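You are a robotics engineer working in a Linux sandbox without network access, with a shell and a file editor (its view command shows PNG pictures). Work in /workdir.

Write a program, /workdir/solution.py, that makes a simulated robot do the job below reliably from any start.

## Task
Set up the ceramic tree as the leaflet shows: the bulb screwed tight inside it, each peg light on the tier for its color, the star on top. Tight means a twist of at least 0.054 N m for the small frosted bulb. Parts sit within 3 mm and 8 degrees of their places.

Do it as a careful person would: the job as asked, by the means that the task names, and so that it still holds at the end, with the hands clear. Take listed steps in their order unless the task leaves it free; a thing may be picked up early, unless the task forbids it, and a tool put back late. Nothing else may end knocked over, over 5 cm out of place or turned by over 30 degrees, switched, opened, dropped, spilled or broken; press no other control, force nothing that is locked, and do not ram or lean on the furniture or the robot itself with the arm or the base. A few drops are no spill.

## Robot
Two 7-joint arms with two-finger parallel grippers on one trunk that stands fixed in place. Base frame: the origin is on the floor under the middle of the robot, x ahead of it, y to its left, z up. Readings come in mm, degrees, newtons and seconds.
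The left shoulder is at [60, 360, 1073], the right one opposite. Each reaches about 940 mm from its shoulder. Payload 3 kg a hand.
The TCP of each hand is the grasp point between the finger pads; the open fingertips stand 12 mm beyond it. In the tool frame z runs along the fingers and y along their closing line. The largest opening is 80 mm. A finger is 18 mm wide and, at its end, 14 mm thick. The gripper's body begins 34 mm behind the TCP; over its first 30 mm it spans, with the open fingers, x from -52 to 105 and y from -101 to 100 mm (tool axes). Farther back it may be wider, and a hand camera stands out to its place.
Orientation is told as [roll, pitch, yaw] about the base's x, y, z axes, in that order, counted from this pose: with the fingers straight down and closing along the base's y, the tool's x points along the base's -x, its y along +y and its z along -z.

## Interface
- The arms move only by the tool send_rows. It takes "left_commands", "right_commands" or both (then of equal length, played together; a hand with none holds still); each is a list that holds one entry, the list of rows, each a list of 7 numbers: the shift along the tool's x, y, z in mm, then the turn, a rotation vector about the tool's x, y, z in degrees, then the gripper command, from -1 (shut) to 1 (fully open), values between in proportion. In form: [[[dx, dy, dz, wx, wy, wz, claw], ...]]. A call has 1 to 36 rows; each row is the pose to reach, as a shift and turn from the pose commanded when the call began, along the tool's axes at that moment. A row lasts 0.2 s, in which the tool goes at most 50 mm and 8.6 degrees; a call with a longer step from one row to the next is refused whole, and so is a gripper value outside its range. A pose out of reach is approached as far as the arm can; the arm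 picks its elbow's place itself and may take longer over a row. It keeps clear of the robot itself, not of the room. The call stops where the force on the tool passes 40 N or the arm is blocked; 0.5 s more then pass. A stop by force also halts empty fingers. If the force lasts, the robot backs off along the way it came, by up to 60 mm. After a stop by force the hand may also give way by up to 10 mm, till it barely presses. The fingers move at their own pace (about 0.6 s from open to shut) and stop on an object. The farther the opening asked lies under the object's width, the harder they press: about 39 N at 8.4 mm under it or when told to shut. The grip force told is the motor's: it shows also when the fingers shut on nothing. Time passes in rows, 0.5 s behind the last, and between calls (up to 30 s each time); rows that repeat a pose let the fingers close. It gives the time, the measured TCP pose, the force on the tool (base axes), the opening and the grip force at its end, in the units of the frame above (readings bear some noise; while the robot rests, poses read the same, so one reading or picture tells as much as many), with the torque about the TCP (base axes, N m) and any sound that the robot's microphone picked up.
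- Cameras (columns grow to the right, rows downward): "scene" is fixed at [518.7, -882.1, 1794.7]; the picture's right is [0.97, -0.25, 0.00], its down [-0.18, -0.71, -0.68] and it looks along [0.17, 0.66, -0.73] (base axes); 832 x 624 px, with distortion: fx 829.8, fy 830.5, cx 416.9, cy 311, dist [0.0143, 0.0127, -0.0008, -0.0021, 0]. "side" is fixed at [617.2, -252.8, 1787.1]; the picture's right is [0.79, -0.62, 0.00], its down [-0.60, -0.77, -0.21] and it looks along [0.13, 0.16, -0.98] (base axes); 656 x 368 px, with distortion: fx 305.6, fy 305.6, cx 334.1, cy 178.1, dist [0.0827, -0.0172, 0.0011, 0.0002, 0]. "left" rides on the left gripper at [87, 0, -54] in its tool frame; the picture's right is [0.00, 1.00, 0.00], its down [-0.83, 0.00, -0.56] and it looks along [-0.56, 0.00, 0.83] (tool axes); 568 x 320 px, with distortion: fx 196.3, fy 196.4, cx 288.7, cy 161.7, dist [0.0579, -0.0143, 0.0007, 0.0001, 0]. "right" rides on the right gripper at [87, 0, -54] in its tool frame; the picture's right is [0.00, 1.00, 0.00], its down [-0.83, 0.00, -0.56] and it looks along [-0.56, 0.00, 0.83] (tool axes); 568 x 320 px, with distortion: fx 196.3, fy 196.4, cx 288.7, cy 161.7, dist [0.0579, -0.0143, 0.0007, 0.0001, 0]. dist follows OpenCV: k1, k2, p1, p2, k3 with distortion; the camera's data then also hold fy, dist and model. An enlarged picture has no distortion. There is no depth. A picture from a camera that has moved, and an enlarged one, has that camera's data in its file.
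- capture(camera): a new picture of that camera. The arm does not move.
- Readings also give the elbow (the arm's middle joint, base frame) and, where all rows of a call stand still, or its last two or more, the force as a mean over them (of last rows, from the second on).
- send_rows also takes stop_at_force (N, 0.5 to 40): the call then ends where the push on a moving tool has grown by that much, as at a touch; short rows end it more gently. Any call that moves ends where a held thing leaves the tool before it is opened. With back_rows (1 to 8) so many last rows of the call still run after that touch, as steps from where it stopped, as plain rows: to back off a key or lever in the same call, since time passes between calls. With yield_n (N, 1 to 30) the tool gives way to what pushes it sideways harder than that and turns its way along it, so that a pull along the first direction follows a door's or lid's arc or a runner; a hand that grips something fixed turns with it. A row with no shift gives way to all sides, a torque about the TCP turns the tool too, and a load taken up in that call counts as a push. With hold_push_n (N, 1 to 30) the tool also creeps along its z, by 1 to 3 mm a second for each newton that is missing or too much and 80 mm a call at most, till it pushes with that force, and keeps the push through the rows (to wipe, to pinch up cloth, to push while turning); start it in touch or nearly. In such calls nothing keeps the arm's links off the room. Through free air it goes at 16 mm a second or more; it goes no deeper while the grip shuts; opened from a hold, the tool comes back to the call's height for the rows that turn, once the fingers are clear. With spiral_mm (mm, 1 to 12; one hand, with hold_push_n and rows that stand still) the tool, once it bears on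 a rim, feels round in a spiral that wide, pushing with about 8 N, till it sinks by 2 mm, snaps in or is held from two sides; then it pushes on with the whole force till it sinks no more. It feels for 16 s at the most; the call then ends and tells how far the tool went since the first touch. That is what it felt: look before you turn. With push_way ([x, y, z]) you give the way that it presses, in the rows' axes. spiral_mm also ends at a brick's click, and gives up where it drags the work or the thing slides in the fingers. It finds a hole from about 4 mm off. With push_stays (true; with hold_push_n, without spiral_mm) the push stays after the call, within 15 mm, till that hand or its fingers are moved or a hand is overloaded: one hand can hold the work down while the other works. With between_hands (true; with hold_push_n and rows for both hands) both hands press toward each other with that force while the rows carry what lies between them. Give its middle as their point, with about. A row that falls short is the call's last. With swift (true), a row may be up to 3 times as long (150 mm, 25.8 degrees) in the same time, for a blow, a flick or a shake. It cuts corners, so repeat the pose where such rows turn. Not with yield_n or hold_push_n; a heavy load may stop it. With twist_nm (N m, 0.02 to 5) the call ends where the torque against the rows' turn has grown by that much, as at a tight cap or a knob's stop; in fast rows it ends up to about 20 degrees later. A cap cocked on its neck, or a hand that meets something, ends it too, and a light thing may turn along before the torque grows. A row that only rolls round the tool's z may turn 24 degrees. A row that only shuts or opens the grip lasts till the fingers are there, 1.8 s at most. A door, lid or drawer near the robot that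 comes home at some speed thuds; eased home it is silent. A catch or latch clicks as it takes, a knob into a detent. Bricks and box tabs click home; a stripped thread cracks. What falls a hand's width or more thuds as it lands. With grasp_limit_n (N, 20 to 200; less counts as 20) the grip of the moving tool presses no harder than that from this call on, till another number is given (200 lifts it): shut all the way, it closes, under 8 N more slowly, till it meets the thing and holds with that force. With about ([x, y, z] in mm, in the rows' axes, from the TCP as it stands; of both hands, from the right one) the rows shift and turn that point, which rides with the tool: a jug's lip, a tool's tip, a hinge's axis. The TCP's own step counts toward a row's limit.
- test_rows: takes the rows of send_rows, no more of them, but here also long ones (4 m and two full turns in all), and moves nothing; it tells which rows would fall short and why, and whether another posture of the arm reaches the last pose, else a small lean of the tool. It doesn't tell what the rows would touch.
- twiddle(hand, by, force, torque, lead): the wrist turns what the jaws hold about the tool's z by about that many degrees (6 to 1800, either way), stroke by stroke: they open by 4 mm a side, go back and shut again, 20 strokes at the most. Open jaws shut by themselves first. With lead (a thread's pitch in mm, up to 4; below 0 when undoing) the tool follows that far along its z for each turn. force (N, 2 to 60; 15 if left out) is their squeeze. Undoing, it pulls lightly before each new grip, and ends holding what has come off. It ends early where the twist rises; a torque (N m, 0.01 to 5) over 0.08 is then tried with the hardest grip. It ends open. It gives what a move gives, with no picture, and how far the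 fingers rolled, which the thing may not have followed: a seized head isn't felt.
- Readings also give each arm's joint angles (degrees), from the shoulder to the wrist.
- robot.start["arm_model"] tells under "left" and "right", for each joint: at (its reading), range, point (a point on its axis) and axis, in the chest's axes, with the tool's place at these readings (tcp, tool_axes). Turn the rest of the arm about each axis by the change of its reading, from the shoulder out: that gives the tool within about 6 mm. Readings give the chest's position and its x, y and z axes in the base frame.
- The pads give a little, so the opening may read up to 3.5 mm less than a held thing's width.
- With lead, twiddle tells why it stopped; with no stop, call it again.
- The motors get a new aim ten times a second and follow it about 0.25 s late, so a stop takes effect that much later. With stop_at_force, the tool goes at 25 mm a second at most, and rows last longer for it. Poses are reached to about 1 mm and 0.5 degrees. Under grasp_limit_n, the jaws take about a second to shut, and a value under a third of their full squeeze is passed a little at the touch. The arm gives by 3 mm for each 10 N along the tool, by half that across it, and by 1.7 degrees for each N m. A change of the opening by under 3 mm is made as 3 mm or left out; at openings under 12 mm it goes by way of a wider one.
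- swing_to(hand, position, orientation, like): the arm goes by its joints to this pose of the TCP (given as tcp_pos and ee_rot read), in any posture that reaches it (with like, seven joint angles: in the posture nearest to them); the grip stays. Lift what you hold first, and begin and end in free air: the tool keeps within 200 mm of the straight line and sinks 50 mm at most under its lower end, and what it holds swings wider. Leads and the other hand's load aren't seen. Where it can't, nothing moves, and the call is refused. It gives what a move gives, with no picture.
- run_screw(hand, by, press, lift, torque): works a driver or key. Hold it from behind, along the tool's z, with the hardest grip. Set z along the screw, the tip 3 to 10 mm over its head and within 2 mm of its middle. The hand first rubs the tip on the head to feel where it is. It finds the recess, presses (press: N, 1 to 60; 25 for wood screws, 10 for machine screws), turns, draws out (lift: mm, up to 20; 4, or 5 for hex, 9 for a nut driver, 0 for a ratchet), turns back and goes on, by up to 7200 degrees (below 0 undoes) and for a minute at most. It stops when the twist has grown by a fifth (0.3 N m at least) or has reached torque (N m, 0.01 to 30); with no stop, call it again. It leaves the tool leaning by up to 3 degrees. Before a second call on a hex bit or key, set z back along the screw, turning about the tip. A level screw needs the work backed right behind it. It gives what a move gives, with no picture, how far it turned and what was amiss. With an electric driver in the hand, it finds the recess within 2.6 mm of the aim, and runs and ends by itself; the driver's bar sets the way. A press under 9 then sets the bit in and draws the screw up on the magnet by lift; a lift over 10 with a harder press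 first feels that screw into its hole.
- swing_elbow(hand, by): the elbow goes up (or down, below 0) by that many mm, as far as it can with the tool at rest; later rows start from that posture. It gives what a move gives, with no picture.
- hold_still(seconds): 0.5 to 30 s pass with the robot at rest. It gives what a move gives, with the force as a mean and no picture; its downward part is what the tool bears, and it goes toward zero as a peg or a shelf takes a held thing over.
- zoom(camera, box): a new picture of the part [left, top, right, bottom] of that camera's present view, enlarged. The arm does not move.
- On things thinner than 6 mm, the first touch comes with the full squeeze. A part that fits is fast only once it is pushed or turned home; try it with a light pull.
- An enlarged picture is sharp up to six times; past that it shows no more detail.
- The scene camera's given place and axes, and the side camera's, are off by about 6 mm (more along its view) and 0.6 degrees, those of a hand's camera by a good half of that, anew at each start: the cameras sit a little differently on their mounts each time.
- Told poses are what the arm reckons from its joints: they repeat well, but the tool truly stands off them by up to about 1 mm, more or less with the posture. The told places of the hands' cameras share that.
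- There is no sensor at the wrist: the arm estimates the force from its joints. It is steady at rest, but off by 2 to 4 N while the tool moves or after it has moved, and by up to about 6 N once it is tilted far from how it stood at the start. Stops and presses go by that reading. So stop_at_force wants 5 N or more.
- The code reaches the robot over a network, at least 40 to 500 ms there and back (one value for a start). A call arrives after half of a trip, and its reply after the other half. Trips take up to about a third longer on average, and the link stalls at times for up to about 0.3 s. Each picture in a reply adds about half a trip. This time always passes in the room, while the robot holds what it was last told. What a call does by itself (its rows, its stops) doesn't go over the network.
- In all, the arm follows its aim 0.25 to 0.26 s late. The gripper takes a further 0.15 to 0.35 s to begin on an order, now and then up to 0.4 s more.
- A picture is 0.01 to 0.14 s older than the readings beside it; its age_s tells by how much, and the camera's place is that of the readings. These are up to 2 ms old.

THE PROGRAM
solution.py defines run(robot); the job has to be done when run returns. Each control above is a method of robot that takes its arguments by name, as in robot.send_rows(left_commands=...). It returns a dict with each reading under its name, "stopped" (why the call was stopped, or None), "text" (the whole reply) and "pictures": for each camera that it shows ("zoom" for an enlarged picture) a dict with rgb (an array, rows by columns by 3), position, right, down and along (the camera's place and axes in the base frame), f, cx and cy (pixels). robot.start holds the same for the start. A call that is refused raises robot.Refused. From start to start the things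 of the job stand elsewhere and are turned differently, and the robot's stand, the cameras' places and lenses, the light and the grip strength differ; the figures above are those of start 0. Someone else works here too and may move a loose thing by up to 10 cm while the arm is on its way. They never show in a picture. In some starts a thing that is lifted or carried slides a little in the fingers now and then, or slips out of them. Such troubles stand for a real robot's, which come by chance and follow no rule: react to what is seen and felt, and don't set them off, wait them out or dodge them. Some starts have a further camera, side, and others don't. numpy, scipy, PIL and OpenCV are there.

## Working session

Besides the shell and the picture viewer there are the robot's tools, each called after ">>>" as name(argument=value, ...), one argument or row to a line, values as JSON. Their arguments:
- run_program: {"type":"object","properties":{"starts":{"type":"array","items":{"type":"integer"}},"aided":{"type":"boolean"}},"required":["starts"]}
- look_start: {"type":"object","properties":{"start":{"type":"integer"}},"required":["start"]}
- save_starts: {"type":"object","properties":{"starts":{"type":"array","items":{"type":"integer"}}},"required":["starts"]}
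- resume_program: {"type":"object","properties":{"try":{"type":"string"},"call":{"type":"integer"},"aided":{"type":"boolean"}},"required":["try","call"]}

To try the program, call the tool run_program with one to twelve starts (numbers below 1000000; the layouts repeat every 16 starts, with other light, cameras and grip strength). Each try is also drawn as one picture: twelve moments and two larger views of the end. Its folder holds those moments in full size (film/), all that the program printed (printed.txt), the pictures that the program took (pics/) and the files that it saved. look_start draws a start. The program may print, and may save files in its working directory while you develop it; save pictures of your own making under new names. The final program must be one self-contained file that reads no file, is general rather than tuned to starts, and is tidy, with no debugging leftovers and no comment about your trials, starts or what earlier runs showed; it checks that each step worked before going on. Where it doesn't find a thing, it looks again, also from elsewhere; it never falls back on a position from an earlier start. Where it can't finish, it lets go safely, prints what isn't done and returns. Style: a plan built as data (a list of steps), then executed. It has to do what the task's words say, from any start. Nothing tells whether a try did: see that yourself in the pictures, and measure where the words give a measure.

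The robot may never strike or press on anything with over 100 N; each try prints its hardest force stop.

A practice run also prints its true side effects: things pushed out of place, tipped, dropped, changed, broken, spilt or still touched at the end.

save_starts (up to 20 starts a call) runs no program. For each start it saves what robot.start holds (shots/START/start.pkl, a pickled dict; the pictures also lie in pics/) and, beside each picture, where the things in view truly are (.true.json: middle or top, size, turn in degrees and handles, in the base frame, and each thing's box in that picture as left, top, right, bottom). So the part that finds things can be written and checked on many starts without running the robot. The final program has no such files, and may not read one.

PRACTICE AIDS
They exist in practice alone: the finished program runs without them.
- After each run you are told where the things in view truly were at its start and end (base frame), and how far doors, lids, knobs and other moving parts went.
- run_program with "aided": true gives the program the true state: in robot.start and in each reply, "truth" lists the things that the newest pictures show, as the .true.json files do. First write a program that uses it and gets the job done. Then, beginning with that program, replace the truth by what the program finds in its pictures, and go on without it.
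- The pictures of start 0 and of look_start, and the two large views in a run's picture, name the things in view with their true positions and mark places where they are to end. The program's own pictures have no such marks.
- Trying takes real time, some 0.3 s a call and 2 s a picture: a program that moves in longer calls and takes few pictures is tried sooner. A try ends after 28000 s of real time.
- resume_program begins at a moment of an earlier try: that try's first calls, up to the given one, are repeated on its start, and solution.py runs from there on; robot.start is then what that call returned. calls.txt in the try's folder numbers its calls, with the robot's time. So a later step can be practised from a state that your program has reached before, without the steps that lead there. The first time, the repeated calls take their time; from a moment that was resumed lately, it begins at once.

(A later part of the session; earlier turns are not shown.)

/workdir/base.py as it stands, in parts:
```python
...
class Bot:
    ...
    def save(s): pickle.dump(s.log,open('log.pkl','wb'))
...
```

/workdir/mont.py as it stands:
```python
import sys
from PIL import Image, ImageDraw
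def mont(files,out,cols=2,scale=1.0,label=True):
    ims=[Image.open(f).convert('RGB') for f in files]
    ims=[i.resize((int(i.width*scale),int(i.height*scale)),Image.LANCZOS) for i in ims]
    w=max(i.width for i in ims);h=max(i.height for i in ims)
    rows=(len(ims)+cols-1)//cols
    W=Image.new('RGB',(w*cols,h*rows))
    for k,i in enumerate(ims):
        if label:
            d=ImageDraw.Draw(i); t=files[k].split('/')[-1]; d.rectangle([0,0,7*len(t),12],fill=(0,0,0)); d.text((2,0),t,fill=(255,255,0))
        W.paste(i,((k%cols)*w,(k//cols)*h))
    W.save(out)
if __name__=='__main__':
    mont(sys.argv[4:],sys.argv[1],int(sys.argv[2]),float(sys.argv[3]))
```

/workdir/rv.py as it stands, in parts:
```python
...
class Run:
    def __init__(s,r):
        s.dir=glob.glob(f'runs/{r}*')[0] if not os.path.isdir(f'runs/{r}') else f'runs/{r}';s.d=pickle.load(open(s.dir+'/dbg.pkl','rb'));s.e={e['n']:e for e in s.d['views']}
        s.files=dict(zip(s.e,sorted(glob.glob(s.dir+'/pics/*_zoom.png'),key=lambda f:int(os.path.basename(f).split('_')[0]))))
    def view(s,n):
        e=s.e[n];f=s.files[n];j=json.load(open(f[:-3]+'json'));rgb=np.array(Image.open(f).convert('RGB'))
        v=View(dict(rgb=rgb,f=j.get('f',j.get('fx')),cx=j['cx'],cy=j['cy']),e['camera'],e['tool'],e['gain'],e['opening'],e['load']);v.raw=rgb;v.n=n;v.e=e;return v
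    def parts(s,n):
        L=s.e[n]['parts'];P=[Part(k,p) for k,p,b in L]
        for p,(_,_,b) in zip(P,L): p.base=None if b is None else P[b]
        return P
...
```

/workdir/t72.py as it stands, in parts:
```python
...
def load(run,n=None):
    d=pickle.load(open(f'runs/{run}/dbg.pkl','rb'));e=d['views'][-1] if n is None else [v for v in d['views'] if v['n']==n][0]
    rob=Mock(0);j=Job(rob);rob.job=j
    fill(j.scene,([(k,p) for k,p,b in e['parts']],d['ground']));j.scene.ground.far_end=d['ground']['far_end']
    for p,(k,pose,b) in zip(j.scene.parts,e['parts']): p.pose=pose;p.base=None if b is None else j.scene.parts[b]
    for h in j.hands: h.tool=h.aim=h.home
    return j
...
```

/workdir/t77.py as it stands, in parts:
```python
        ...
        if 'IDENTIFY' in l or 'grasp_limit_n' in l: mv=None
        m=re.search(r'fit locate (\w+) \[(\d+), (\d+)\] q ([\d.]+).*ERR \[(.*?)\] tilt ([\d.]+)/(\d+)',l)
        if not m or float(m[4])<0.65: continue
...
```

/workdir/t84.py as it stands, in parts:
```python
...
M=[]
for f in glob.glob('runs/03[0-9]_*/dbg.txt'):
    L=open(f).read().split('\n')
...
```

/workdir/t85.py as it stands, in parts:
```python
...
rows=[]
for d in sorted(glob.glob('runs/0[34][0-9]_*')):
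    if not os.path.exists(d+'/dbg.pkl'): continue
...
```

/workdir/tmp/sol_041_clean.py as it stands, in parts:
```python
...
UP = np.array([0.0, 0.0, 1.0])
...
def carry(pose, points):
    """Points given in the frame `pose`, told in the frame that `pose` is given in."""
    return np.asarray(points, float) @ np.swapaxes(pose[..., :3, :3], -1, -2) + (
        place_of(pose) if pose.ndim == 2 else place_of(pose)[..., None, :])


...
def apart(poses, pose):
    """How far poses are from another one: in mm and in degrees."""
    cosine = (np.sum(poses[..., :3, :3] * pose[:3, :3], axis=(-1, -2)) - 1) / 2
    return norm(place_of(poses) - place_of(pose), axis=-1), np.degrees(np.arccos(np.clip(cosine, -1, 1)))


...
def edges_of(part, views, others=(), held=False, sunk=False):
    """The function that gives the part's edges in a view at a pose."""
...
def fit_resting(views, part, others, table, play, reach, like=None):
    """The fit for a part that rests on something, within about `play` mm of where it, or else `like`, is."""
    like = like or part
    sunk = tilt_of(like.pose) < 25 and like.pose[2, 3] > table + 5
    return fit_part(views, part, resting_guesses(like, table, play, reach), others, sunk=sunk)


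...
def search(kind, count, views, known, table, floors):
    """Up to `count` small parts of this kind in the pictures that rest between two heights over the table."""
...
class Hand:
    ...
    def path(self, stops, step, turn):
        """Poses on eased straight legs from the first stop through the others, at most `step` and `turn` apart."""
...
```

>>> run_program(
  starts=[6004,6005,6006,6007,6008,6009,6010,6011,6012,6013,6014,6015],
)

```text
start 6004: the program ran to its end; ended at 843 s after 469 calls; force stops 0; side effects: none; picture: runs/041_start6004/film.png
truly, at the start (base frame, mm): white tree stand middle [859.0, -18.0, 774.0], turned 38.0 degrees; green ceramic tree middle [750.0, 214.0, 857.0], turned -96.0 degrees; red peg light middle [559.0, 12.0, 769.0], turned -152.0 degrees; red peg light middle [809.0, -326.0, 769.0], turned -18.0 degrees; red peg light middle [927.0, -136.0, 769.0], turned -62.0 degrees; red peg light middle [725.0, -220.0, 780.0], turned 180.0 degrees; red peg light middle [754.0, -368.0, 769.0], turned 53.0 degrees; yellow peg light middle [740.0, -64.0, 769.0], turned -132.0 degrees; yellow peg light middle [775.0, -220.0, 780.0], turned 180.0 degrees; yellow peg light middle [783.0, -365.0, 769.0], turned 122.0 degrees; yellow peg light middle [725.0, -270.0, 780.0], turned -180.0 degrees; blue peg light middle [621.0, -225.0, 769.0], turned -63.0 degrees; blue peg light middle [599.0, -266.0, 769.0], turned 178.0 degrees; blue peg light middle [775.0, -270.0, 780.0], turned -180.0 degrees; gold tree star middle [597.0, 183.0, 791.0], turned -96.0 degrees; small frosted bulb middle [559.0, 317.0, 761.0], turned -135.0 degrees
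truly, at the end (base frame, mm): white tree stand middle [669.0, 20.0, 774.0], turned 73.0 degrees; green ceramic tree middle [667.0, 22.0, 882.0], turned -109.0 degrees; red peg light middle [594.0, 46.0, 830.0], turned -157.0 degrees; red peg light middle [713.0, -42.0, 830.0], turned 10.0 degrees; red peg light middle [621.0, -41.0, 830.0], turned -165.0 degrees; red peg light middle [743.0, 45.0, 830.0], turned -148.0 degrees; yellow peg light middle [721.0, 47.0, 876.0], turned -38.0 degrees; yellow peg light middle [694.0, -31.0, 876.0], turned -50.0 degrees; yellow peg light middle [616.0, -4.0, 876.0], turned 65.0 degrees; yellow peg light middle [643.0, 73.0, 876.0], turned 13.0 degrees; blue peg light middle [698.0, 47.0, 920.0], turned -158.0 degrees; blue peg light middle [632.0, 34.0, 920.0], turned 83.0 degrees; blue peg light middle [676.0, -17.0, 920.0], turned 162.0 degrees; gold tree star middle [668.0, 21.0, 999.0], turned -108.0 degrees; small frosted bulb middle [669.0, 20.0, 811.0], turned -88.0 degrees
The tree is set up.

start 6005: the program ran to its end; ended at 974 s after 488 calls; force stops 0; side effects: none; picture: runs/041_start6005/film.png
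truly, at the start (base frame, mm): white tree stand middle [820.0, 116.0, 774.0], turned 165.0 degrees; green ceramic tree middle [781.0, 360.0, 857.0], turned 3.0 degrees; red peg light middle [872.0, -47.0, 769.0], turned -28.0 degrees; red peg light middle [886.0, -77.0, 769.0], turned 19.0 degrees; red peg light middle [614.0, -217.0, 769.0], turned 109.0 degrees; red peg light middle [725.0, -120.0, 780.0], turned 180.0 degrees; red peg light middle [623.0, 143.0, 769.0], turned 80.0 degrees; yellow peg light middle [667.0, 69.0, 769.0], turned -135.0 degrees; yellow peg light middle [775.0, -120.0, 780.0], turned 180.0 degrees; yellow peg light middle [580.0, -113.0, 769.0], turned -132.0 degrees; yellow peg light middle [725.0, -170.0, 780.0], turned 180.0 degrees; blue peg light middle [692.0, -223.0, 769.0], turned -127.0 degrees; blue peg light middle [620.0, 76.0, 769.0], turned 33.0 degrees; blue peg light middle [775.0, -170.0, 780.0], turned 180.0 degrees; gold tree star middle [668.0, 319.0, 791.0], turned -86.0 degrees; small frosted bulb middle [769.0, 240.0, 761.0], turned 45.0 degrees
truly, at the end (base frame, mm): white tree stand middle [772.0, 112.0, 774.0], turned 126.0 degrees; green ceramic tree middle [772.0, 112.0, 882.0], turned -174.0 degrees; red peg light middle [733.0, 44.0, 830.0], turned 85.0 degrees; red peg light middle [696.0, 128.0, 830.0], turned -16.0 degrees; red peg light middle [824.0, 53.0, 830.0], turned -66.0 degrees; red peg light middle [764.0, 189.0, 830.0], turned 44.0 degrees; red peg light middle [843.0, 142.0, 830.0], turned -76.0 degrees; yellow peg light middle [735.0, 66.0, 876.0], turned -99.0 degrees; yellow peg light middle [727.0, 148.0, 876.0], turned 123.0 degrees; yellow peg light middle [817.0, 75.0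, 876.0], turned -80.0 degrees; yellow peg light middle [808.0, 156.0, 876.0], turned 110.0 degrees; blue peg light middle [768.0, 150.0, 920.0], turned -164.0 degrees; blue peg light middle [740.0, 89.0, 920.0], turned 54.0 degrees; blue peg light middle [807.0, 95.0, 920.0], turned -98.0 degrees; gold tree star middle [772.0, 111.0, 999.0], turned 6.0 degrees; small frosted bulb middle [772.0, 112.0, 811.0], turned -87.0 degrees
The tree is set up.

start 6006: the program ran to its end; ended at 1102 s after 531 calls; force stops 0; side effects: none; picture: runs/041_start6006/film.png
truly, at the start (base frame, mm): white tree stand middle [849.0, 17.0, 774.0], turned -70.0 degrees; green ceramic tree middle [778.0, 242.0, 857.0], turned -87.0 degrees; red peg light middle [632.0, -313.0, 769.0], turned -105.0 degrees; red peg light middle [759.0, -93.0, 769.0], turned 140.0 degrees; red peg light middle [624.0, -212.0, 769.0], turned -135.0 degrees; red peg light middle [725.0, -220.0, 780.0], turned 180.0 degrees; red peg light middle [630.0, 76.0, 769.0], turned 151.0 degrees; yellow peg light middle [623.0, -91.0, 769.0], turned 144.0 degrees; yellow peg light middle [775.0, -220.0, 780.0], turned 180.0 degrees; yellow peg light middle [710.0, -76.0, 769.0], turned 58.0 degrees; yellow peg light middle [725.0, -270.0, 780.0], turned 180.0 degrees; blue peg light middle [735.0, 93.0, 769.0], turned -127.0 degrees; blue peg light middle [819.0, -324.0, 769.0], turned -49.0 degrees; blue peg light middle [775.0, -270.0, 780.0], turned 180.0 degrees; gold tree star middle [631.0, 190.0, 791.0], turned -87.0 degrees; small frosted bulb middle [571.0, 323.0, 761.0], turned -174.0 degrees
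truly, at the end (base frame, mm): white tree stand middle [744.0, 35.0, 774.0], turned -144.0 degrees; green ceramic tree middle [743.0, 35.0, 882.0], turned -84.0 degrees; red peg light middle [802.0, 88.0, 830.0], turned 158.0 degrees; red peg light middle [728.0, -41.0, 830.0], turned 172.0 degrees; red peg light middle [812.0, -4.0, 830.0], turned -45.0 degrees; red peg light middle [667.0, 27.0, 830.0], turned -130.0 degrees; red peg light middle [712.0, 107.0, 830.0], turned 158.0 degrees; yellow peg light middle [699.0, 72.0, 876.0], turned 121.0 degrees; yellow peg light middle [789.0, -1.0, 876.0], turned -100.0 degrees; yellow peg light middle [708.0, -10.0, 876.0], turned 53.0 degrees; yellow peg light middle [781.0, 81.0, 876.0], turned -45.0 degrees; blue peg light middle [767.0, 4.0, 920.0], turned 15.0 degrees; blue peg light middle [760.0, 71.0, 920.0], turned 108.0 degrees; blue peg light middle [706.0, 31.0, 920.0], turned -154.0 degrees; gold tree star middle [744.0, 36.0, 999.0], turned -83.0 degrees; small frosted bulb middle [744.0, 35.0, 811.0], turned 130.0 degrees
Could not set the stand within reach: the fingers missed the stand part.
Could not set the yellow pegs into their tier: there is no room to set the yellow part down as it is held.
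The tree is set up.

start 6007: the program ran to its end; ended at 809 s after 434 calls; force stops 0; side effects: none; picture: runs/041_start6007/film.png
truly, at the start (base frame, mm): white tree stand middle [862.0, 96.0, 774.0], turned -39.0 degrees; green ceramic tree middle [782.0, 361.0, 857.0], turned -46.0 degrees; red peg light middle [590.0, 137.0, 769.0], turned -94.0 degrees; red peg light middle [627.0, -213.0, 769.0], turned -98.0 degrees; red peg light middle [679.0, -16.0, 769.0], turned 18.0 degrees; red peg light middle [725.0, -120.0, 780.0], turned 180.0 degrees; red peg light middle [793.0, -253.0, 769.0], turned -158.0 degrees; yellow peg light middle [618.0, -159.0, 769.0], turned 0.0 degrees; yellow peg light middle [775.0, -120.0, 780.0], turned 180.0 degrees; yellow peg light middle [632.0, 145.0, 769.0], turned 14.0 degrees; yellow peg light middle [725.0, -170.0, 780.0], turned 180.0 degrees; blue peg light middle [584.0, -203.0, 769.0], turned 71.0 degrees; blue peg light middle [562.0, 107.0, 769.0], turned 24.0 degrees; blue peg light middle [775.0, -170.0, 780.0], turned 180.0 degrees; gold tree star middle [627.0, 320.0, 791.0], turned -99.0 degrees; small frosted bulb middle [707.0, 73.0, 761.0], turned 98.0 degrees
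truly, at the end (base frame, mm): white tree stand middle [734.0, 90.0, 774.0], turned -119.0 degrees; green ceramic tree middle [736.0, 91.0, 882.0], turned 151.0 degrees; red peg light middle [812.0, 76.0, 830.0], turned 128.0 degrees; red peg light middle [745.0, 13.0, 830.0], turned 35.0 degrees; red peg light middle [773.0, 158.0, 830.0], turned -148.0 degrees; red peg light middle [682.0, 147.0, 830.0], turned 36.0 degrees; red peg light middle [665.0, 57.0, 830.0], turned 161.0 degrees; yellow peg light middle [751.0, 34.0, 876.0], turned 31.0 degrees; yellow peg light middle [680.0, 74.0, 876.0], turned 150.0 degrees; yellow peg light middle [791.0, 106.0, 876.0], turned -76.0 degrees; yellow peg light middle [719.0, 146.0, 876.0], turned 135.0 degrees; blue peg light middle [754.0, 124.0, 920.0], turned 64.0 degrees; blue peg light middle [696.0, 90.0, 920.0], turned 11.0 degrees; blue peg light middle [756.0, 57.0, 920.0], turned -162.0 degrees; gold tree star middle [735.0, 90.0, 999.0], turned -29.0 degrees; small frosted bulb middle [734.0, 90.0, 811.0], turned -20.0 degrees
The tree is set up.

start 6008: the program ran to its end; ended at 892 s after 459 calls; force stops 0; side effects: none; picture: runs/041_start6008/film.png
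truly, at the start (base frame, mm): white tree stand middle [856.0, -1.0, 774.0], turned 4.0 degrees; green ceramic tree middle [775.0, 211.0, 857.0], turned -96.0 degrees; red peg light middle [614.0, -68.0, 769.0], turned 115.0 degrees; red peg light middle [768.0, -98.0, 769.0], turned 8.0 degrees; red peg light middle [640.0, -153.0, 769.0], turned -114.0 degrees; red peg light middle [730.0, -214.0, 780.0], turned -180.0 degrees; red peg light middle [726.0, -72.0, 769.0], turned 53.0 degrees; yellow peg light middle [580.0, -290.0, 769.0], turned -95.0 degrees; yellow peg light middle [780.0, -213.0, 780.0], turned -180.0 degrees; yellow peg light middle [647.0, -306.0, 769.0], turned -95.0 degrees; yellow peg light middle [730.0, -264.0, 780.0], turned -180.0 degrees; blue peg light middle [552.0, -117.0, 769.0], turned 53.0 degrees; blue peg light middle [651.0, 22.0, 769.0], turned -177.0 degrees; blue peg light middle [780.0, -263.0, 780.0], turned -180.0 degrees; gold tree star middle [622.0, 181.0, 791.0], turned -96.0 degrees; small frosted bulb middle [649.0, 127.0, 770.0], turned 15.0 degrees
truly, at the end (base frame, mm): white tree stand middle [709.0, -2.0, 774.0], turned 23.0 degrees; green ceramic tree middle [709.0, -1.0, 882.0], turned 173.0 degrees; red peg light middle [718.0, 75.0, 830.0], turned -10.0 degrees; red peg light middle [656.0, -60.0, 830.0], turned -51.0 degrees; red peg light middle [785.0, 13.0, 830.0], turned 76.0 degrees; red peg light middle [747.0, -70.0, 830.0], turned -165.0 degrees; red peg light middle [638.0, 30.0, 830.0], turned 43.0 degrees; yellow peg light middle [755.0, 34.0, 876.0], turned -162.0 degrees; yellow peg light middle [664.0, -38.0, 876.0], turned -172.0 degrees; yellow peg light middle [673.0, 43.0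, 876.0], turned 160.0 degrees; yellow peg light middle [745.0, -48.0, 876.0], turned -156.0 degrees; blue peg light middle [673.0, -18.0, 920.0], turned -12.0 degrees; blue peg light middle [714.0, 36.0, 920.0], turned 131.0 degrees; blue peg light middle [740.0, -26.0, 920.0], turned -140.0 degrees; gold tree star middle [709.0, -2.0, 999.0], turned 173.0 degrees; small frosted bulb middle [709.0, -2.0, 811.0], turned -176.0 degrees
The tree is set up.

start 6009: the program ran to its end; ended at 1054 s after 518 calls; force stops 0; side effects: none; picture: runs/041_start6009/film.png
truly, at the start (base frame, mm): white tree stand middle [865.0, -87.0, 774.0], turned -93.0 degrees; green ceramic tree middle [781.0, 161.0, 857.0], turned 84.0 degrees; red peg light middle [746.0, -202.0, 769.0], turned -140.0 degrees; red peg light middle [758.0, -204.0, 756.0], turned -13.0 degrees; red peg light middle [623.0, -375.0, 769.0], turned 60.0 degrees; red peg light middle [725.0, -320.0, 780.0], turned 180.0 degrees; red peg light middle [610.0, -201.0, 769.0], turned 60.0 degrees; yellow peg light middle [682.0, -54.0, 769.0], turned 110.0 degrees; yellow peg light middle [775.0, -320.0, 780.0], turned 180.0 degrees; yellow peg light middle [644.0, -118.0, 769.0], turned -42.0 degrees; yellow peg light middle [725.0, -370.0, 780.0], turned 180.0 degrees; blue peg light middle [760.0, -20.0, 769.0], turned 69.0 degrees; blue peg light middle [558.0, -156.0, 769.0], turned -35.0 degrees; blue peg light middle [775.0, -370.0, 780.0], turned 180.0 degrees; gold tree star middle [664.0, 131.0, 791.0], turned -97.0 degrees; small frosted bulb middle [685.0, 346.0, 761.0], turned -108.0 degrees
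truly, at the end (base frame, mm): white tree stand middle [634.0, -5.0, 774.0], turned -57.0 degrees; green ceramic tree middle [632.0, -4.0, 882.0], turned -87.0 degrees; red peg light middle [605.0, 69.0, 830.0], turned 165.0 degrees; red peg light middle [613.0, -79.0, 830.0], turned -81.0 degrees; red peg light middle [699.0, -46.0, 830.0], turned -95.0 degrees; red peg light middle [555.0, -8.0, 830.0], turned 63.0 degrees; red peg light middle [694.0, 45.0, 830.0], turned -95.0 degrees; yellow peg light middle [590.0, 35.0, 876.0], turned 82.0 degrees; yellow peg light middle [672.0, 39.0, 876.0], turned 70.0 degrees; yellow peg light middle [594.0, -47.0, 876.0], turned -83.0 degrees; yellow peg light middle [677.0, -43.0, 876.0], turned -131.0 degrees; blue peg light middle [651.0, 31.0, 920.0], turned 88.0 degrees; blue peg light middle [655.0, -37.0, 920.0], turned -18.0 degrees; blue peg light middle [594.0, -6.0, 920.0], turned 69.0 degrees; gold tree star middle [633.0, -4.0, 999.0], turned -87.0 degrees; small frosted bulb middle [634.0, -5.0, 811.0], turned 128.0 degrees
The tree is set up.

start 6010: the program ran to its end; ended at 933 s after 467 calls; force stops 0; side effects: none; picture: runs/041_start6010/film.png
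truly, at the start (base frame, mm): white tree stand middle [842.0, 88.0, 774.0], turned -177.0 degrees; green ceramic tree middle [758.0, 373.0, 857.0], turned -69.0 degrees; red peg light middle [619.0, 33.0, 769.0], turned 11.0 degrees; red peg light middle [584.0, -206.0, 769.0], turned -72.0 degrees; red peg light middle [607.0, -1.0, 769.0], turned 115.0 degrees; red peg light middle [715.0, -113.0, 780.0], turned 178.0 degrees; red peg light middle [565.0, 141.0, 769.0], turned 4.0 degrees; yellow peg light middle [622.0, -243.0, 769.0], turned 26.0 degrees; yellow peg light middle [765.0, -115.0, 780.0], turned 178.0 degrees; yellow peg light middle [679.0, 93.0, 769.0], turned -157.0 degrees; yellow peg light middle [713.0, -163.0, 780.0], turned 178.0 degrees; blue peg light middle [713.0, 35.0, 769.0], turned -58.0 degrees; blue peg light middle [565.0, 27.0, 769.0], turned 67.0 degrees; blue peg light middle [763.0, -165.0, 780.0], turned 178.0 degrees; gold tree star middle [680.0, 259.0, 791.0], turned -68.0 degrees; small frosted bulb middle [590.0, 360.0, 762.0], turned -164.0 degrees
truly, at the end (base frame, mm): white tree stand middle [712.0, 92.0, 774.0], turned 150.0 degrees; green ceramic tree middle [714.0, 94.0, 882.0], turned 150.0 degrees; red peg light middle [660.0, 150.0, 830.0], turned -68.0 degrees; red peg light middle [642.0, 60.0, 830.0], turned -154.0 degrees; red peg light middle [751.0, 161.0, 830.0], turned -65.0 degrees; red peg light middle [722.0, 15.0, 830.0], turned -56.0 degrees; red peg light middle [790.0, 78.0, 830.0], turned -111.0 degrees; yellow peg light middle [728.0, 37.0, 876.0], turned 42.0 degrees; yellow peg light middle [698.0, 149.0, 876.0], turned 104.0 degrees; yellow peg light middle [657.0, 77.0, 876.0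], turned -173.0 degrees; yellow peg light middle [769.0, 108.0, 876.0], turned 58.0 degrees; blue peg light middle [732.0, 127.0, 920.0], turned -118.0 degrees; blue peg light middle [674.0, 93.0, 920.0], turned 68.0 degrees; blue peg light middle [733.0, 59.0, 920.0], turned -166.0 degrees; gold tree star middle [713.0, 93.0, 999.0], turned -30.0 degrees; small frosted bulb middle [712.0, 92.0, 811.0], turned 131.0 degrees
The tree is set up.

start 6011: the program ran to its end; ended at 835 s after 474 calls; force stops 0; side effects: none; picture: runs/041_start6011/film.png
truly, at the start (base frame, mm): white tree stand middle [858.0, 59.0, 774.0], turned -91.0 degrees; green ceramic tree middle [772.0, 293.0, 857.0], turned -84.0 degrees; red peg light middle [734.0, -13.0, 769.0], turned 104.0 degrees; red peg light middle [627.0, -258.0, 769.0], turned -110.0 degrees; red peg light middle [679.0, -61.0, 769.0], turned 155.0 degrees; red peg light middle [725.0, -170.0, 780.0], turned 180.0 degrees; red peg light middle [570.0, 55.0, 769.0], turned -96.0 degrees; yellow peg light middle [822.0, -287.0, 769.0], turned -120.0 degrees; yellow peg light middle [775.0, -170.0, 780.0], turned 180.0 degrees; yellow peg light middle [718.0, -67.0, 769.0], turned -4.0 degrees; yellow peg light middle [725.0, -220.0, 780.0], turned -180.0 degrees; blue peg light middle [763.0, -37.0, 769.0], turned 38.0 degrees; blue peg light middle [804.0, -57.0, 769.0], turned 129.0 degrees; blue peg light middle [775.0, -220.0, 780.0], turned -180.0 degrees; gold tree star middle [628.0, 234.0, 791.0], turned -84.0 degrees; small frosted bulb middle [703.0, 97.0, 761.0], turned -50.0 degrees
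truly, at the end (base frame, mm): white tree stand middle [771.0, 89.0, 774.0], turned -120.0 degrees; green ceramic tree middle [772.0, 90.0, 882.0], turned -120.0 degrees; red peg light middle [715.0, 37.0, 830.0], turned 102.0 degrees; red peg light middle [805.0, 18.0, 830.0], turned -57.0 degrees; red peg light middle [705.0, 128.0, 830.0], turned 80.0 degrees; red peg light middle [850.0, 98.0, 830.0], turned -98.0 degrees; red peg light middle [789.0, 166.0, 830.0], turned -114.0 degrees; yellow peg light middle [758.0, 145.0, 876.0], turned 112.0 degrees; yellow peg light middle [828.0, 104.0, 876.0], turned -88.0 degrees; yellow peg light middle [788.0, 34.0, 876.0], turned 101.0 degrees; yellow peg light middle [717.0, 75.0, 876.0], turned -127.0 degrees; blue peg light middle [806.0, 109.0, 920.0], turned -157.0 degrees; blue peg light middle [773.0, 51.0, 920.0], turned 137.0 degrees; blue peg light middle [739.0, 109.0, 920.0], turned 180.0 degrees; gold tree star middle [772.0, 89.0, 999.0], turned -120.0 degrees; small frosted bulb middle [771.0, 89.0, 811.0], turned 168.0 degrees
The tree is set up.

start 6012: the program ran to its end; ended at 818 s after 446 calls; force stops 0; side effects: none; picture: runs/041_start6012/film.png
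truly, at the start (base frame, mm): white tree stand middle [829.0, 50.0, 774.0], turned -72.0 degrees; green ceramic tree middle [751.0, 294.0, 857.0], turned -112.0 degrees; red peg light middle [656.0, -67.0, 769.0], turned -98.0 degrees; red peg light middle [639.0, 77.0, 769.0], turned -30.0 degrees; red peg light middle [586.0, -156.0, 769.0], turned 67.0 degrees; red peg light middle [725.0, -170.0, 780.0], turned 180.0 degrees; red peg light middle [675.0, 101.0, 769.0], turned 8.0 degrees; yellow peg light middle [561.0, -126.0, 769.0], turned -128.0 degrees; yellow peg light middle [775.0, -170.0, 780.0], turned 180.0 degrees; yellow peg light middle [669.0, 28.0, 769.0], turned 88.0 degrees; yellow peg light middle [725.0, -220.0, 780.0], turned -180.0 degrees; blue peg light middle [676.0, -13.0, 769.0], turned -37.0 degrees; blue peg light middle [617.0, -78.0, 769.0], turned 139.0 degrees; blue peg light middle [775.0, -220.0, 780.0], turned -180.0 degrees; gold tree star middle [619.0, 298.0, 791.0], turned -110.0 degrees; small frosted bulb middle [593.0, 427.0, 761.0], turned 162.0 degrees
truly, at the end (base frame, mm): white tree stand middle [772.0, 81.0, 774.0], turned -83.0 degrees; green ceramic tree middle [772.0, 80.0, 882.0], turned -23.0 degrees; red peg light middle [695.0, 87.0, 830.0], turned -72.0 degrees; red peg light middle [743.0, 9.0, 830.0], turned 77.0 degrees; red peg light middle [839.0, 122.0, 830.0], turned -157.0 degrees; red peg light middle [755.0, 157.0, 830.0], turned 43.0 degrees; red peg light middle [832.0, 30.0, 830.0], turned 134.0 degrees; yellow peg light middle [795.0, 27.0, 876.0], turned 104.0 degrees; yellow peg light middle [751.0, 135.0, 876.0], turned 46.0 degrees; yellow peg light middle [826.0, 103.0, 876.0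], turned -55.0 degrees; yellow peg light middle [719.0, 59.0, 876.0], turned 134.0 degrees; blue peg light middle [749.0, 112.0, 920.0], turned -91.0 degrees; blue peg light middle [811.0, 86.0, 920.0], turned 71.0 degrees; blue peg light middle [758.0, 45.0, 920.0], turned -158.0 degrees; gold tree star middle [773.0, 81.0, 999.0], turned -23.0 degrees; small frosted bulb middle [772.0, 81.0, 811.0], turned 25.0 degrees
The tree is set up.

start 6013: the program ran to its end; ended at 876 s after 488 calls; force stops 0; side effects: none; picture: runs/041_start6013/film.png
truly, at the start (base frame, mm): white tree stand middle [856.0, 62.0, 774.0], turned 0.0 degrees; green ceramic tree middle [748.0, 315.0, 857.0], turned -162.0 degrees; red peg light middle [650.0, 144.0, 769.0], turned 121.0 degrees; red peg light middle [710.0, -23.0, 769.0], turned 53.0 degrees; red peg light middle [676.0, -299.0, 769.0], turned 159.0 degrees; red peg light middle [733.0, -157.0, 780.0], turned -175.0 degrees; red peg light middle [608.0, -154.0, 769.0], turned -169.0 degrees; yellow peg light middle [660.0, 66.0, 769.0], turned -15.0 degrees; yellow peg light middle [783.0, -153.0, 780.0], turned -175.0 degrees; yellow peg light middle [717.0, 90.0, 769.0], turned -101.0 degrees; yellow peg light middle [737.0, -207.0, 780.0], turned -175.0 degrees; blue peg light middle [646.0, 22.0, 769.0], turned 150.0 degrees; blue peg light middle [669.0, -38.0, 769.0], turned -106.0 degrees; blue peg light middle [787.0, -203.0, 780.0], turned -175.0 degrees; gold tree star middle [608.0, 278.0, 791.0], turned -93.0 degrees; small frosted bulb middle [703.0, 171.0, 761.0], turned -174.0 degrees
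truly, at the end (base frame, mm): white tree stand middle [763.0, 82.0, 774.0], turned -69.0 degrees; green ceramic tree middle [762.0, 83.0, 882.0], turned -128.0 degrees; red peg light middle [699.0, 38.0, 830.0], turned -174.0 degrees; red peg light middle [785.0, 7.0, 830.0], turned 123.0 degrees; red peg light middle [841.0, 80.0, 830.0], turned -75.0 degrees; red peg light middle [702.0, 130.0, 830.0], turned -169.0 degrees; red peg light middle [790.0, 155.0, 830.0], turned -16.0 degrees; yellow peg light middle [821.0, 89.0, 876.0], turned 135.0 degrees; yellow peg light middle [706.0, 75.0, 876.0], turned 117.0 degrees; yellow peg light middle [770.0, 25.0, 876.0], turned 71.0 degrees; yellow peg light middle [756.0, 139.0, 876.0], turned 131.0 degrees; blue peg light middle [733.0, 106.0, 920.0], turned 37.0 degrees; blue peg light middle [799.0, 97.0, 920.0], turned 96.0 degrees; blue peg light middle [758.0, 43.0, 920.0], turned 165.0 degrees; gold tree star middle [763.0, 82.0, 999.0], turned -128.0 degrees; small frosted bulb middle [763.0, 82.0, 811.0], turned -170.0 degrees
The tree is set up.

start 6014: the program ran to its end; ended at 1006 s after 518 calls; force stops 0; side effects: none; picture: runs/041_start6014/film.png
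truly, at the start (base frame, mm): white tree stand middle [854.0, 28.0, 774.0], turned 90.0 degrees; green ceramic tree middle [738.0, 301.0, 857.0], turned 11.0 degrees; red peg light middle [898.0, -121.0, 769.0], turned -150.0 degrees; red peg light middle [708.0, 17.0, 769.0], turned -13.0 degrees; red peg light middle [716.0, -53.0, 769.0], turned -14.0 degrees; red peg light middle [725.0, -170.0, 780.0], turned 180.0 degrees; red peg light middle [758.0, 115.0, 769.0], turned -179.0 degrees; yellow peg light middle [701.0, 85.0, 769.0], turned 36.0 degrees; yellow peg light middle [775.0, -170.0, 780.0], turned 180.0 degrees; yellow peg light middle [826.0, 128.0, 769.0], turned 84.0 degrees; yellow peg light middle [725.0, -220.0, 780.0], turned -180.0 degrees; blue peg light middle [568.0, 55.0, 769.0], turned 44.0 degrees; blue peg light middle [674.0, -48.0, 769.0], turned 168.0 degrees; blue peg light middle [775.0, -220.0, 780.0], turned -180.0 degrees; gold tree star middle [600.0, 223.0, 791.0], turned -91.0 degrees; small frosted bulb middle [592.0, 97.0, 761.0], turned -114.0 degrees
truly, at the end (base frame, mm): white tree stand middle [741.0, 59.0, 774.0], turned 93.0 degrees; green ceramic tree middle [742.0, 59.0, 882.0], turned 33.0 degrees; red peg light middle [816.0, 80.0, 830.0], turned 54.0 degrees; red peg light middle [784.0, -6.0, 830.0], turned 66.0 degrees; red peg light middle [692.0, -1.0, 830.0], turned -53.0 degrees; red peg light middle [668.0, 88.0, 830.0], turned -165.0 degrees; red peg light middle [745.0, 138.0, 830.0], turned 162.0 degrees; yellow peg light middle [753.0, 117.0, 876.0], turned 68.0 degrees; yellow peg light middle [798.0, 48.0, 876.0], turned -80.0 degrees; yellow peg light middle [729.0, 3.0, 876.0], turned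 160.0 degrees; yellow peg light middle [685.0, 72.0, 876.0], turned -154.0 degrees; blue peg light middle [759.0, 95.0, 920.0], turned -6.0 degrees; blue peg light middle [702.0, 58.0, 920.0], turned 110.0 degrees; blue peg light middle [763.0, 27.0, 920.0], turned -161.0 degrees; gold tree star middle [741.0, 60.0, 999.0], turned -147.0 degrees; small frosted bulb middle [741.0, 59.0, 811.0], turned -157.0 degrees
The tree is set up.

start 6015: the program ran to its end; ended at 1182 s after 553 calls; force stops 0; side effects: none; picture: runs/041_start6015/film.png
truly, at the start (base frame, mm): white tree stand middle [863.0, 14.0, 774.0], turned 144.0 degrees; green ceramic tree middle [763.0, 255.0, 857.0], turned -83.0 degrees; red peg light middle [579.0, 75.0, 769.0], turned -168.0 degrees; red peg light middle [740.0, 49.0, 769.0], turned 25.0 degrees; red peg light middle [672.0, -93.0, 769.0], turned 73.0 degrees; red peg light middle [725.0, -220.0, 780.0], turned 180.0 degrees; red peg light middle [640.0, -78.0, 756.0], turned -152.0 degrees; yellow peg light middle [706.0, 40.0, 769.0], turned 6.0 degrees; yellow peg light middle [775.0, -220.0, 780.0], turned 180.0 degrees; yellow peg light middle [679.0, -57.0, 769.0], turned -83.0 degrees; yellow peg light middle [725.0, -270.0, 780.0], turned -180.0 degrees; blue peg light middle [651.0, -56.0, 769.0], turned -47.0 degrees; blue peg light middle [776.0, -118.0, 769.0], turned -57.0 degrees; blue peg light middle [775.0, -270.0, 780.0], turned -180.0 degrees; gold tree star middle [620.0, 193.0, 791.0], turned -83.0 degrees; small frosted bulb middle [567.0, 237.0, 761.0], turned 156.0 degrees
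truly, at the end (base frame, mm): white tree stand middle [723.0, 55.0, 774.0], turned 100.0 degrees; green ceramic tree middle [724.0, 56.0, 882.0], turned 130.0 degrees; red peg light middle [783.0, 105.0, 830.0], turned 66.0 degrees; red peg light middle [694.0, 127.0, 830.0], turned -67.0 degrees; red peg light middle [645.0, 50.0, 830.0], turned 3.0 degrees; red peg light middle [789.0, 14.0, 830.0], turned 28.0 degrees; red peg light middle [704.0, -21.0, 830.0], turned 175.0 degrees; yellow peg light middle [718.0, -3.0, 876.0], turned 130.0 degrees; yellow peg light middle [781.0, 50.0, 876.0], turned -43.0 degrees; yellow peg light middle [729.0, 113.0, 876.0], turned 122.0 degrees; yellow peg light middle [665.0, 60.0, 876.0], turned 77.0 degrees; blue peg light middle [753.0, 80.0, 920.0], turned 173.0 degrees; blue peg light middle [687.0, 68.0, 920.0], turned -152.0 degrees; blue peg light middle [730.0, 16.0, 920.0], turned -170.0 degrees; gold tree star middle [723.0, 55.0, 999.0], turned -50.0 degrees; small frosted bulb middle [723.0, 55.0, 811.0], turned -23.0 degrees
Could not set the stand within reach: the fingers missed the bulb part.
The tree is set up.
```

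```bash
cd /workdir && ls runs/041_start6004/pics | tail -12; python3 - <<'E'
import glob,os
from PIL import Image
F=sorted(glob.glob('runs/041_start6004/pics/*_zoom.png'),key=lambda f:int(os.path.basename(f).split('_')[0]))[-4:]
I=[Image.open(f).convert('RGB') for f in F];I=[i.resize((i.width*3//2,i.height*3//2),Image.LANCZOS) for i in I];w,h=max(i.width for i in I),max(i.height for i in I);M=Image.new('RGB',(w*2,h*2))
for k,i in enumerate(I): M.paste(i,(k%2*w,k//2*h))
M.save('tmp/m.png');print(F)
E
head -c 1500 runs/041_start6006/calls.txt
```

```text
498_zoom.json
498_zoom.png
502_zoom.json
502_zoom.png
506_zoom.json
506_zoom.png
508_zoom.json
508_zoom.png
511_zoom.json
511_zoom.png
513_zoom.json
513_zoom.png
['runs/041_start6004/pics/506_zoom.png', 'runs/041_start6004/pics/508_zoom.png', 'runs/041_start6004/pics/511_zoom.png', 'runs/041_start6004/pics/513_zoom.png']
1 3.5 s send_rows
2 7.1 s send_rows
3 9.7 s send_rows
4 10.0 s zoom
5 10.5 s zoom
6 13.2 s send_rows
7 15.8 s send_rows
8 16.1 s zoom
9 16.6 s zoom
10 19.3 s send_rows
11 21.7 s send_rows
12 22.0 s zoom
13 24.9 s send_rows
14 25.2 s zoom
15 27.7 s send_rows
16 28.0 s zoom
17 31.8 s send_rows
18 34.1 s send_rows
19 34.4 s zoom
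20 37.4 s send_rows
21 37.7 s zoom
22 40.2 s send_rows
23 40.5 s zoom
24 50.9 s send_rows
25 54.5 s send_rows
26 54.8 s zoom
27 59.5 s send_rows
28 59.9 s zoom
29 64.3 s send_rows
30 69.5 s swing_to
31 69.8 s test_rows
32 75.2 s send_rows
33 75.5 s zoom
34 77.7 s send_rows
35 78.0 s zoom
36 80.5 s send_rows
37 82.7 s send_rows
38 85.3 s send_rows
39 88.5 s send_rows
40 91.1 s send_rows
41 93.7 s send_rows
42 95.5 s send_rows
43 97.7 s send_rows
44 98.0 s zoom
45 104.4 s send_rows
46 106.3 s swing_to
47 106.6 s test_rows
48 109.8 s send_rows
49 110.1 s zoom
50 112.3 s send_rows
51 112.6 s zoom
52 117.7 s send_rows
53 119.9 s send_rows
54 122.5 s send_rows
55 124.9 s send_rows
56 127.3 s send_rows
57 129.9 s send_rows
58 131.9 s send_rows
59 134.1 s send_rows
60 137.3 s send_rows
61 137.6 s zoom
62 142.3 s send_rows
63 142.6 s zoom
64 143.5 s test_rows
65 150.7 s send_rows
66 151.0 s zoom
67 153.3 s send_rows
68 153.6 s zoom
69 156.4 s send_rows
70 157.6 s send_rows
71 159.6 s send_rows
72 161.6 s send_rows
73 163.6 s send_rows
74 168.0 s send_rows
75 168.3 s zoom
76 171.2 s send_rows
77 171.5 s zoom
78 174.0 s send_rows
79 174.3 s zoom
80 178.1 s send_row
```

View /workdir/tmp/m.png

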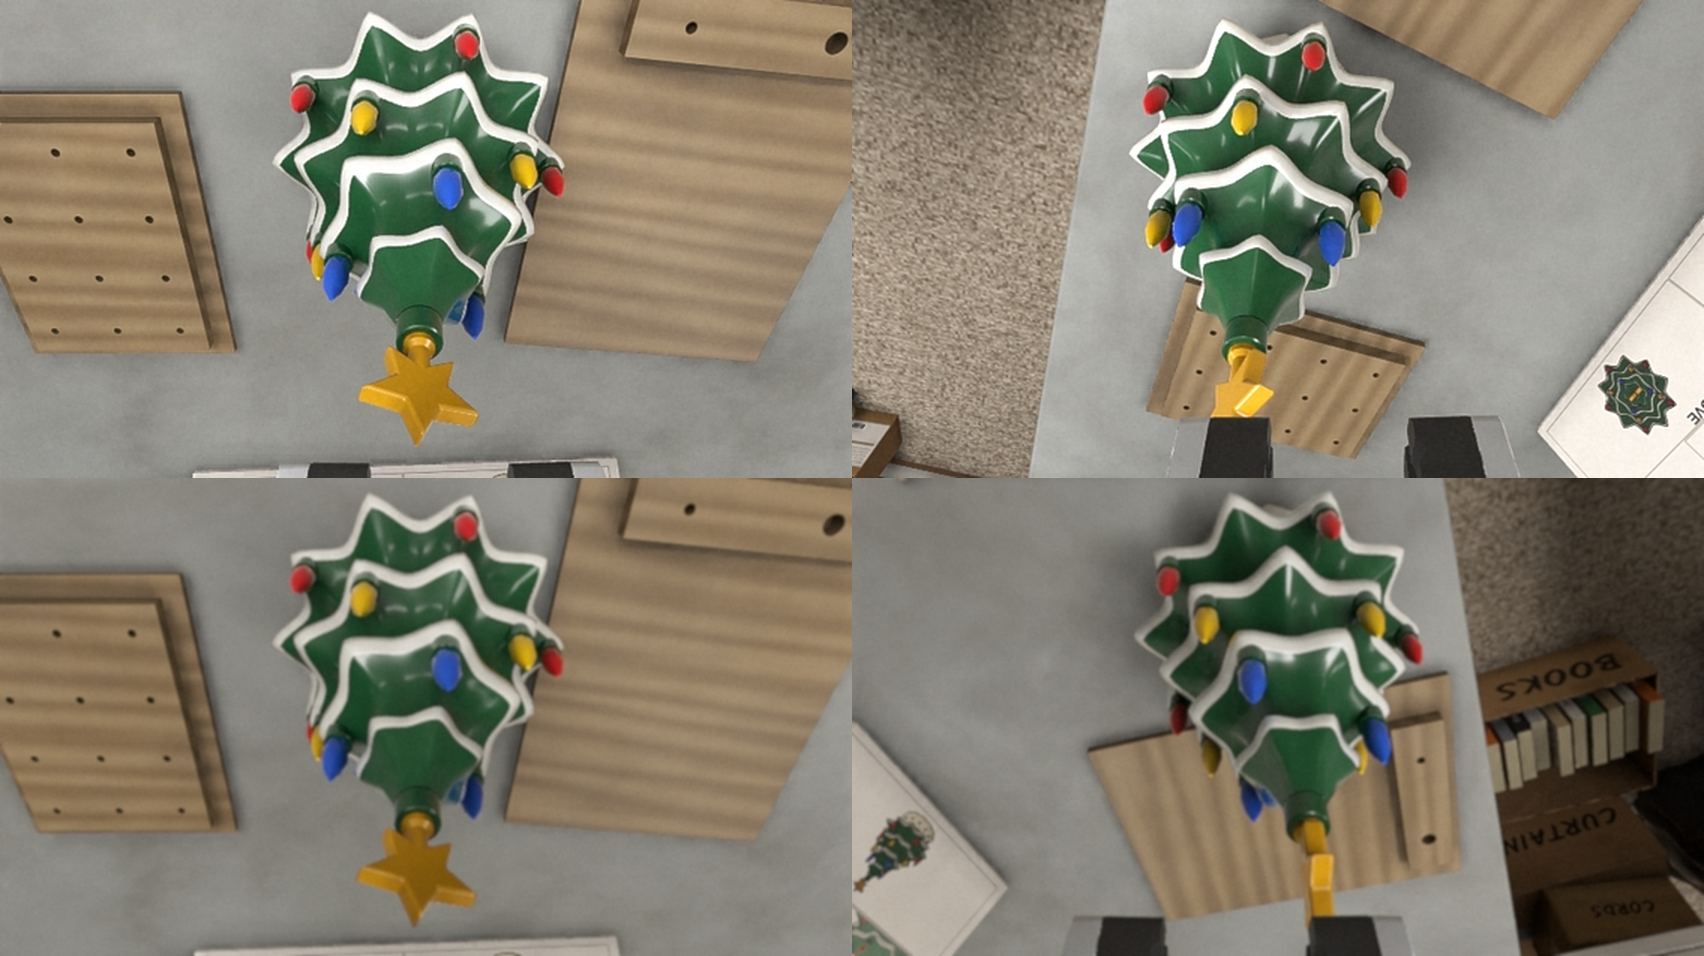

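```bash
cd /workdir && cat > t86.py <<'E'
import glob,os,sys,json
import numpy as np
from PIL import Image,ImageDraw
def pics(r):
    F=sorted(glob.glob(f'runs/{r}/pics/*_zoom.png'),key=lambda f:int(os.path.basename(f).split('_')[0]))
    return [(f,json.load(open(f[:-3]+'json'))) for f in F]
def sheet(F,cols=4,S=.65):
    I=[Image.open(f).convert('RGB') for f in F];I=[i.resize((int(i.width*S),int(i.height*S)),Image.LANCZOS) for i in I]
    w,h=max(i.width for i in I),max(i.height for i in I);M=Image.new('RGB',(w*cols,h*-(-len(I)//cols)))
    for k,(i,f) in enumerate(zip(I,F)): ImageDraw.Draw(i).text((3,3),f.split('start')[1][:4]+' '+os.path.basename(f)[:3],fill=(255,255,0));M.paste(i,(k%cols*w,k//cols*h))
    M.save('tmp/m.png')
def before_surveys(r,n=4):
    P=pics(r);out=[];high=[j['position'][2]>1120 and abs(j['position'][0]-513)<4 and abs(j['position'][1]-330)<5 for f,j in P]
    for k in range(8,len(P)):
        if high[k]: out+= [f for f,j in P[k-n:k]]
    return out
if __name__=='__main__':
    F=sum((before_surveys(r) for r in sys.argv[1:]),[]);print(F);sheet(F)
E
python3 t86.py 041_start6006 041_start6015
```

```text
['runs/041_start6006/pics/079_zoom.png', 'runs/041_start6006/pics/082_zoom.png', 'runs/041_start6006/pics/086_zoom.png', 'runs/041_start6006/pics/088_zoom.png', 'runs/041_start6006/pics/393_zoom.png', 'runs/041_start6006/pics/395_zoom.png', 'runs/041_start6006/pics/400_zoom.png', 'runs/041_start6006/pics/401_zoom.png', 'runs/041_start6015/pics/097_zoom.png', 'runs/041_start6015/pics/099_zoom.png', 'runs/041_start6015/pics/105_zoom.png', 'runs/041_start6015/pics/107_zoom.png']
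```

View /workdir/tmp/m.png

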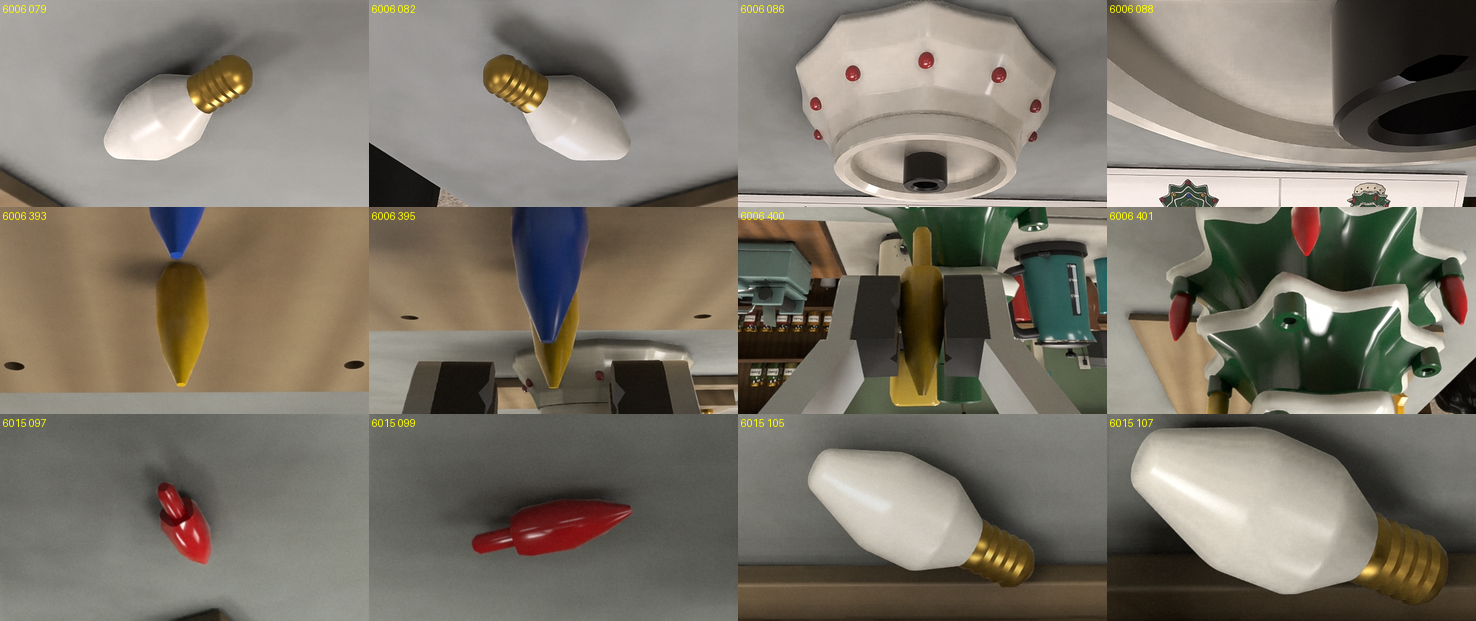

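```bash
cd /workdir && for n in 086 088; do cat runs/041_start6006/pics/${n}_zoom.json; echo; done; ls runs/041_start6006/pics | sed -n '/08[0-9]/p;/09[0-5]/p' | tr '\n' ' '; python3 - <<'E'
from PIL import Image
import glob
for n in ('086','088'): print(Image.open(f'runs/041_start6006/pics/{n}_zoom.png').size)
E
```

```text
{"position": [698.6, 42.5, 852.9], "right": [0.176, 0.9844, 0.0031], "down": [0.2997, -0.0566, 0.9524], "along": [0.9377, -0.1667, -0.305], "f": 495.5, "cx": 291.7, "cy": 302.3, "age_s": 0.093}
{"position": [733.3, 39.3, 809.7], "right": [0.1832, 0.9831, -0.0033], "down": [0.3011, -0.0528, 0.9521], "along": [0.9358, -0.1754, -0.3056], "f": 384.5, "cx": 295.3, "cy": 219.0, "age_s": 0.064}
082_zoom.json 082_zoom.png 086_zoom.json 086_zoom.png 088_zoom.json 088_zoom.png (568, 319)
(568, 319)
```

```bash
cd /workdir && cat > t87.py <<'E'
from rv import *
import re,multiprocessing as mp
def one(r):
    R=Run(r);out=[];L=open(R.dir+'/dbg.txt').read().split('\n');N=sorted(R.e)
    for l in L:
        m=re.search(r'fit locate (\w+) \[(\d+), (\d+)\] q ([\d.]+)',l)
        if not m: continue
        k,a,b,q=m.group(1),int(m.group(2)),int(m.group(3)),float(m.group(4))
        if b-a!=2 or a not in R.e or b not in R.e: continue
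        A,B=R.e[a],R.e[b]
        if not(45<norm(A['tool'][:3,3]-B['tool'][:3,3])<65 and apart(A['tool'],B['tool'])[1]<10) or B['load']: continue
        P=R.parts(b);c=[p for p in P if p.kind==k];p=min(c,key=lambda p:norm(p.middle-carry(B['tool'],25*UP)))
        v=R.view(b)
        pose,q1=fit_resting([v],p,P,750.,2.0,2.5)
        n=sum(len(x[1]) for x in edges_of(p,[v],P)(v,p.pose))
        out.append((float(q1),q,r,b,k,n,norm(pose[:3,3]-p.pose[:3,3])))
    return out
if __name__=='__main__':
    runs=sorted(os.path.basename(d) for d in glob.glob('runs/0[34][0-9]_*') if os.path.exists(d+'/dbg.pkl'))
    with mp.Pool(2) as p: O=sum(p.map(one,runs),[])
    O.sort();print(len(O))
    for o in O[:30]: print('%.2f both %.2f'%o[:2],*o[2:6],'%.1f'%o[6])
E
OMP_NUM_THREADS=1 timeout 570 python3 t87.py
```

```text
914
0.00 both 0.75 034_start4001 137 red 76 0.0
0.00 both 0.82 034_start4001 260 yellow 77 0.0
0.00 both 0.87 034_start4001 281 yellow 77 0.0
0.00 both 0.90 034_start4001 52 bulb 99 0.0
0.00 both 0.91 035_start4001 133 blue 14 0.0
0.00 both 0.93 034_start4001 380 blue 70 0.0
0.01 both 0.50 033_start4001 65 stand 128 1.5
0.01 both 0.50 033_start4001 65 stand 128 1.5
0.02 both 0.87 034_start4001 177 red 76 1.7
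0.03 both 0.86 034_start4001 238 yellow 72 2.3
0.03 both 0.95 035_start4001 44 stand 123 2.1
0.04 both 0.54 033_start4013 67 stand 105 1.6
0.04 both 0.54 033_start4013 67 stand 105 1.6
0.05 both 0.86 034_start4001 35 stand 46 3.4
0.05 both 0.68 034_start4001 340 blue 71 0.9
0.06 both 0.97 035_start4001 164 stand 118 3.5
0.06 both 0.91 034_start4001 117 red 74 0.8
0.07 both 0.95 034_start4001 26 stand 44 2.5
0.07 both 0.87 034_start4001 157 red 75 0.3
0.07 both 0.93 035_start4001 154 stand 118 5.4
0.07 both 0.97 034_start4001 77 stand 120 2.8
0.07 both 0.78 034_start4001 360 blue 70 1.2
0.09 both 0.51 039_start5013 66 bulb 162 11.1
0.09 both 0.98 034_start4001 199 tree 264 5.1
0.10 both 0.90 035_start4001 74 stand 53 5.7
0.11 both 0.71 034_start4001 319 yellow 77 3.4
0.12 both 0.92 035_start4001 84 stand 53 6.3
0.13 both 0.97 034_start4001 303 tree 267 3.1
0.14 both 0.49 033_start4004 51 stand 95 4.6
0.14 both 0.49 033_start4004 51 stand 95 4.6
```

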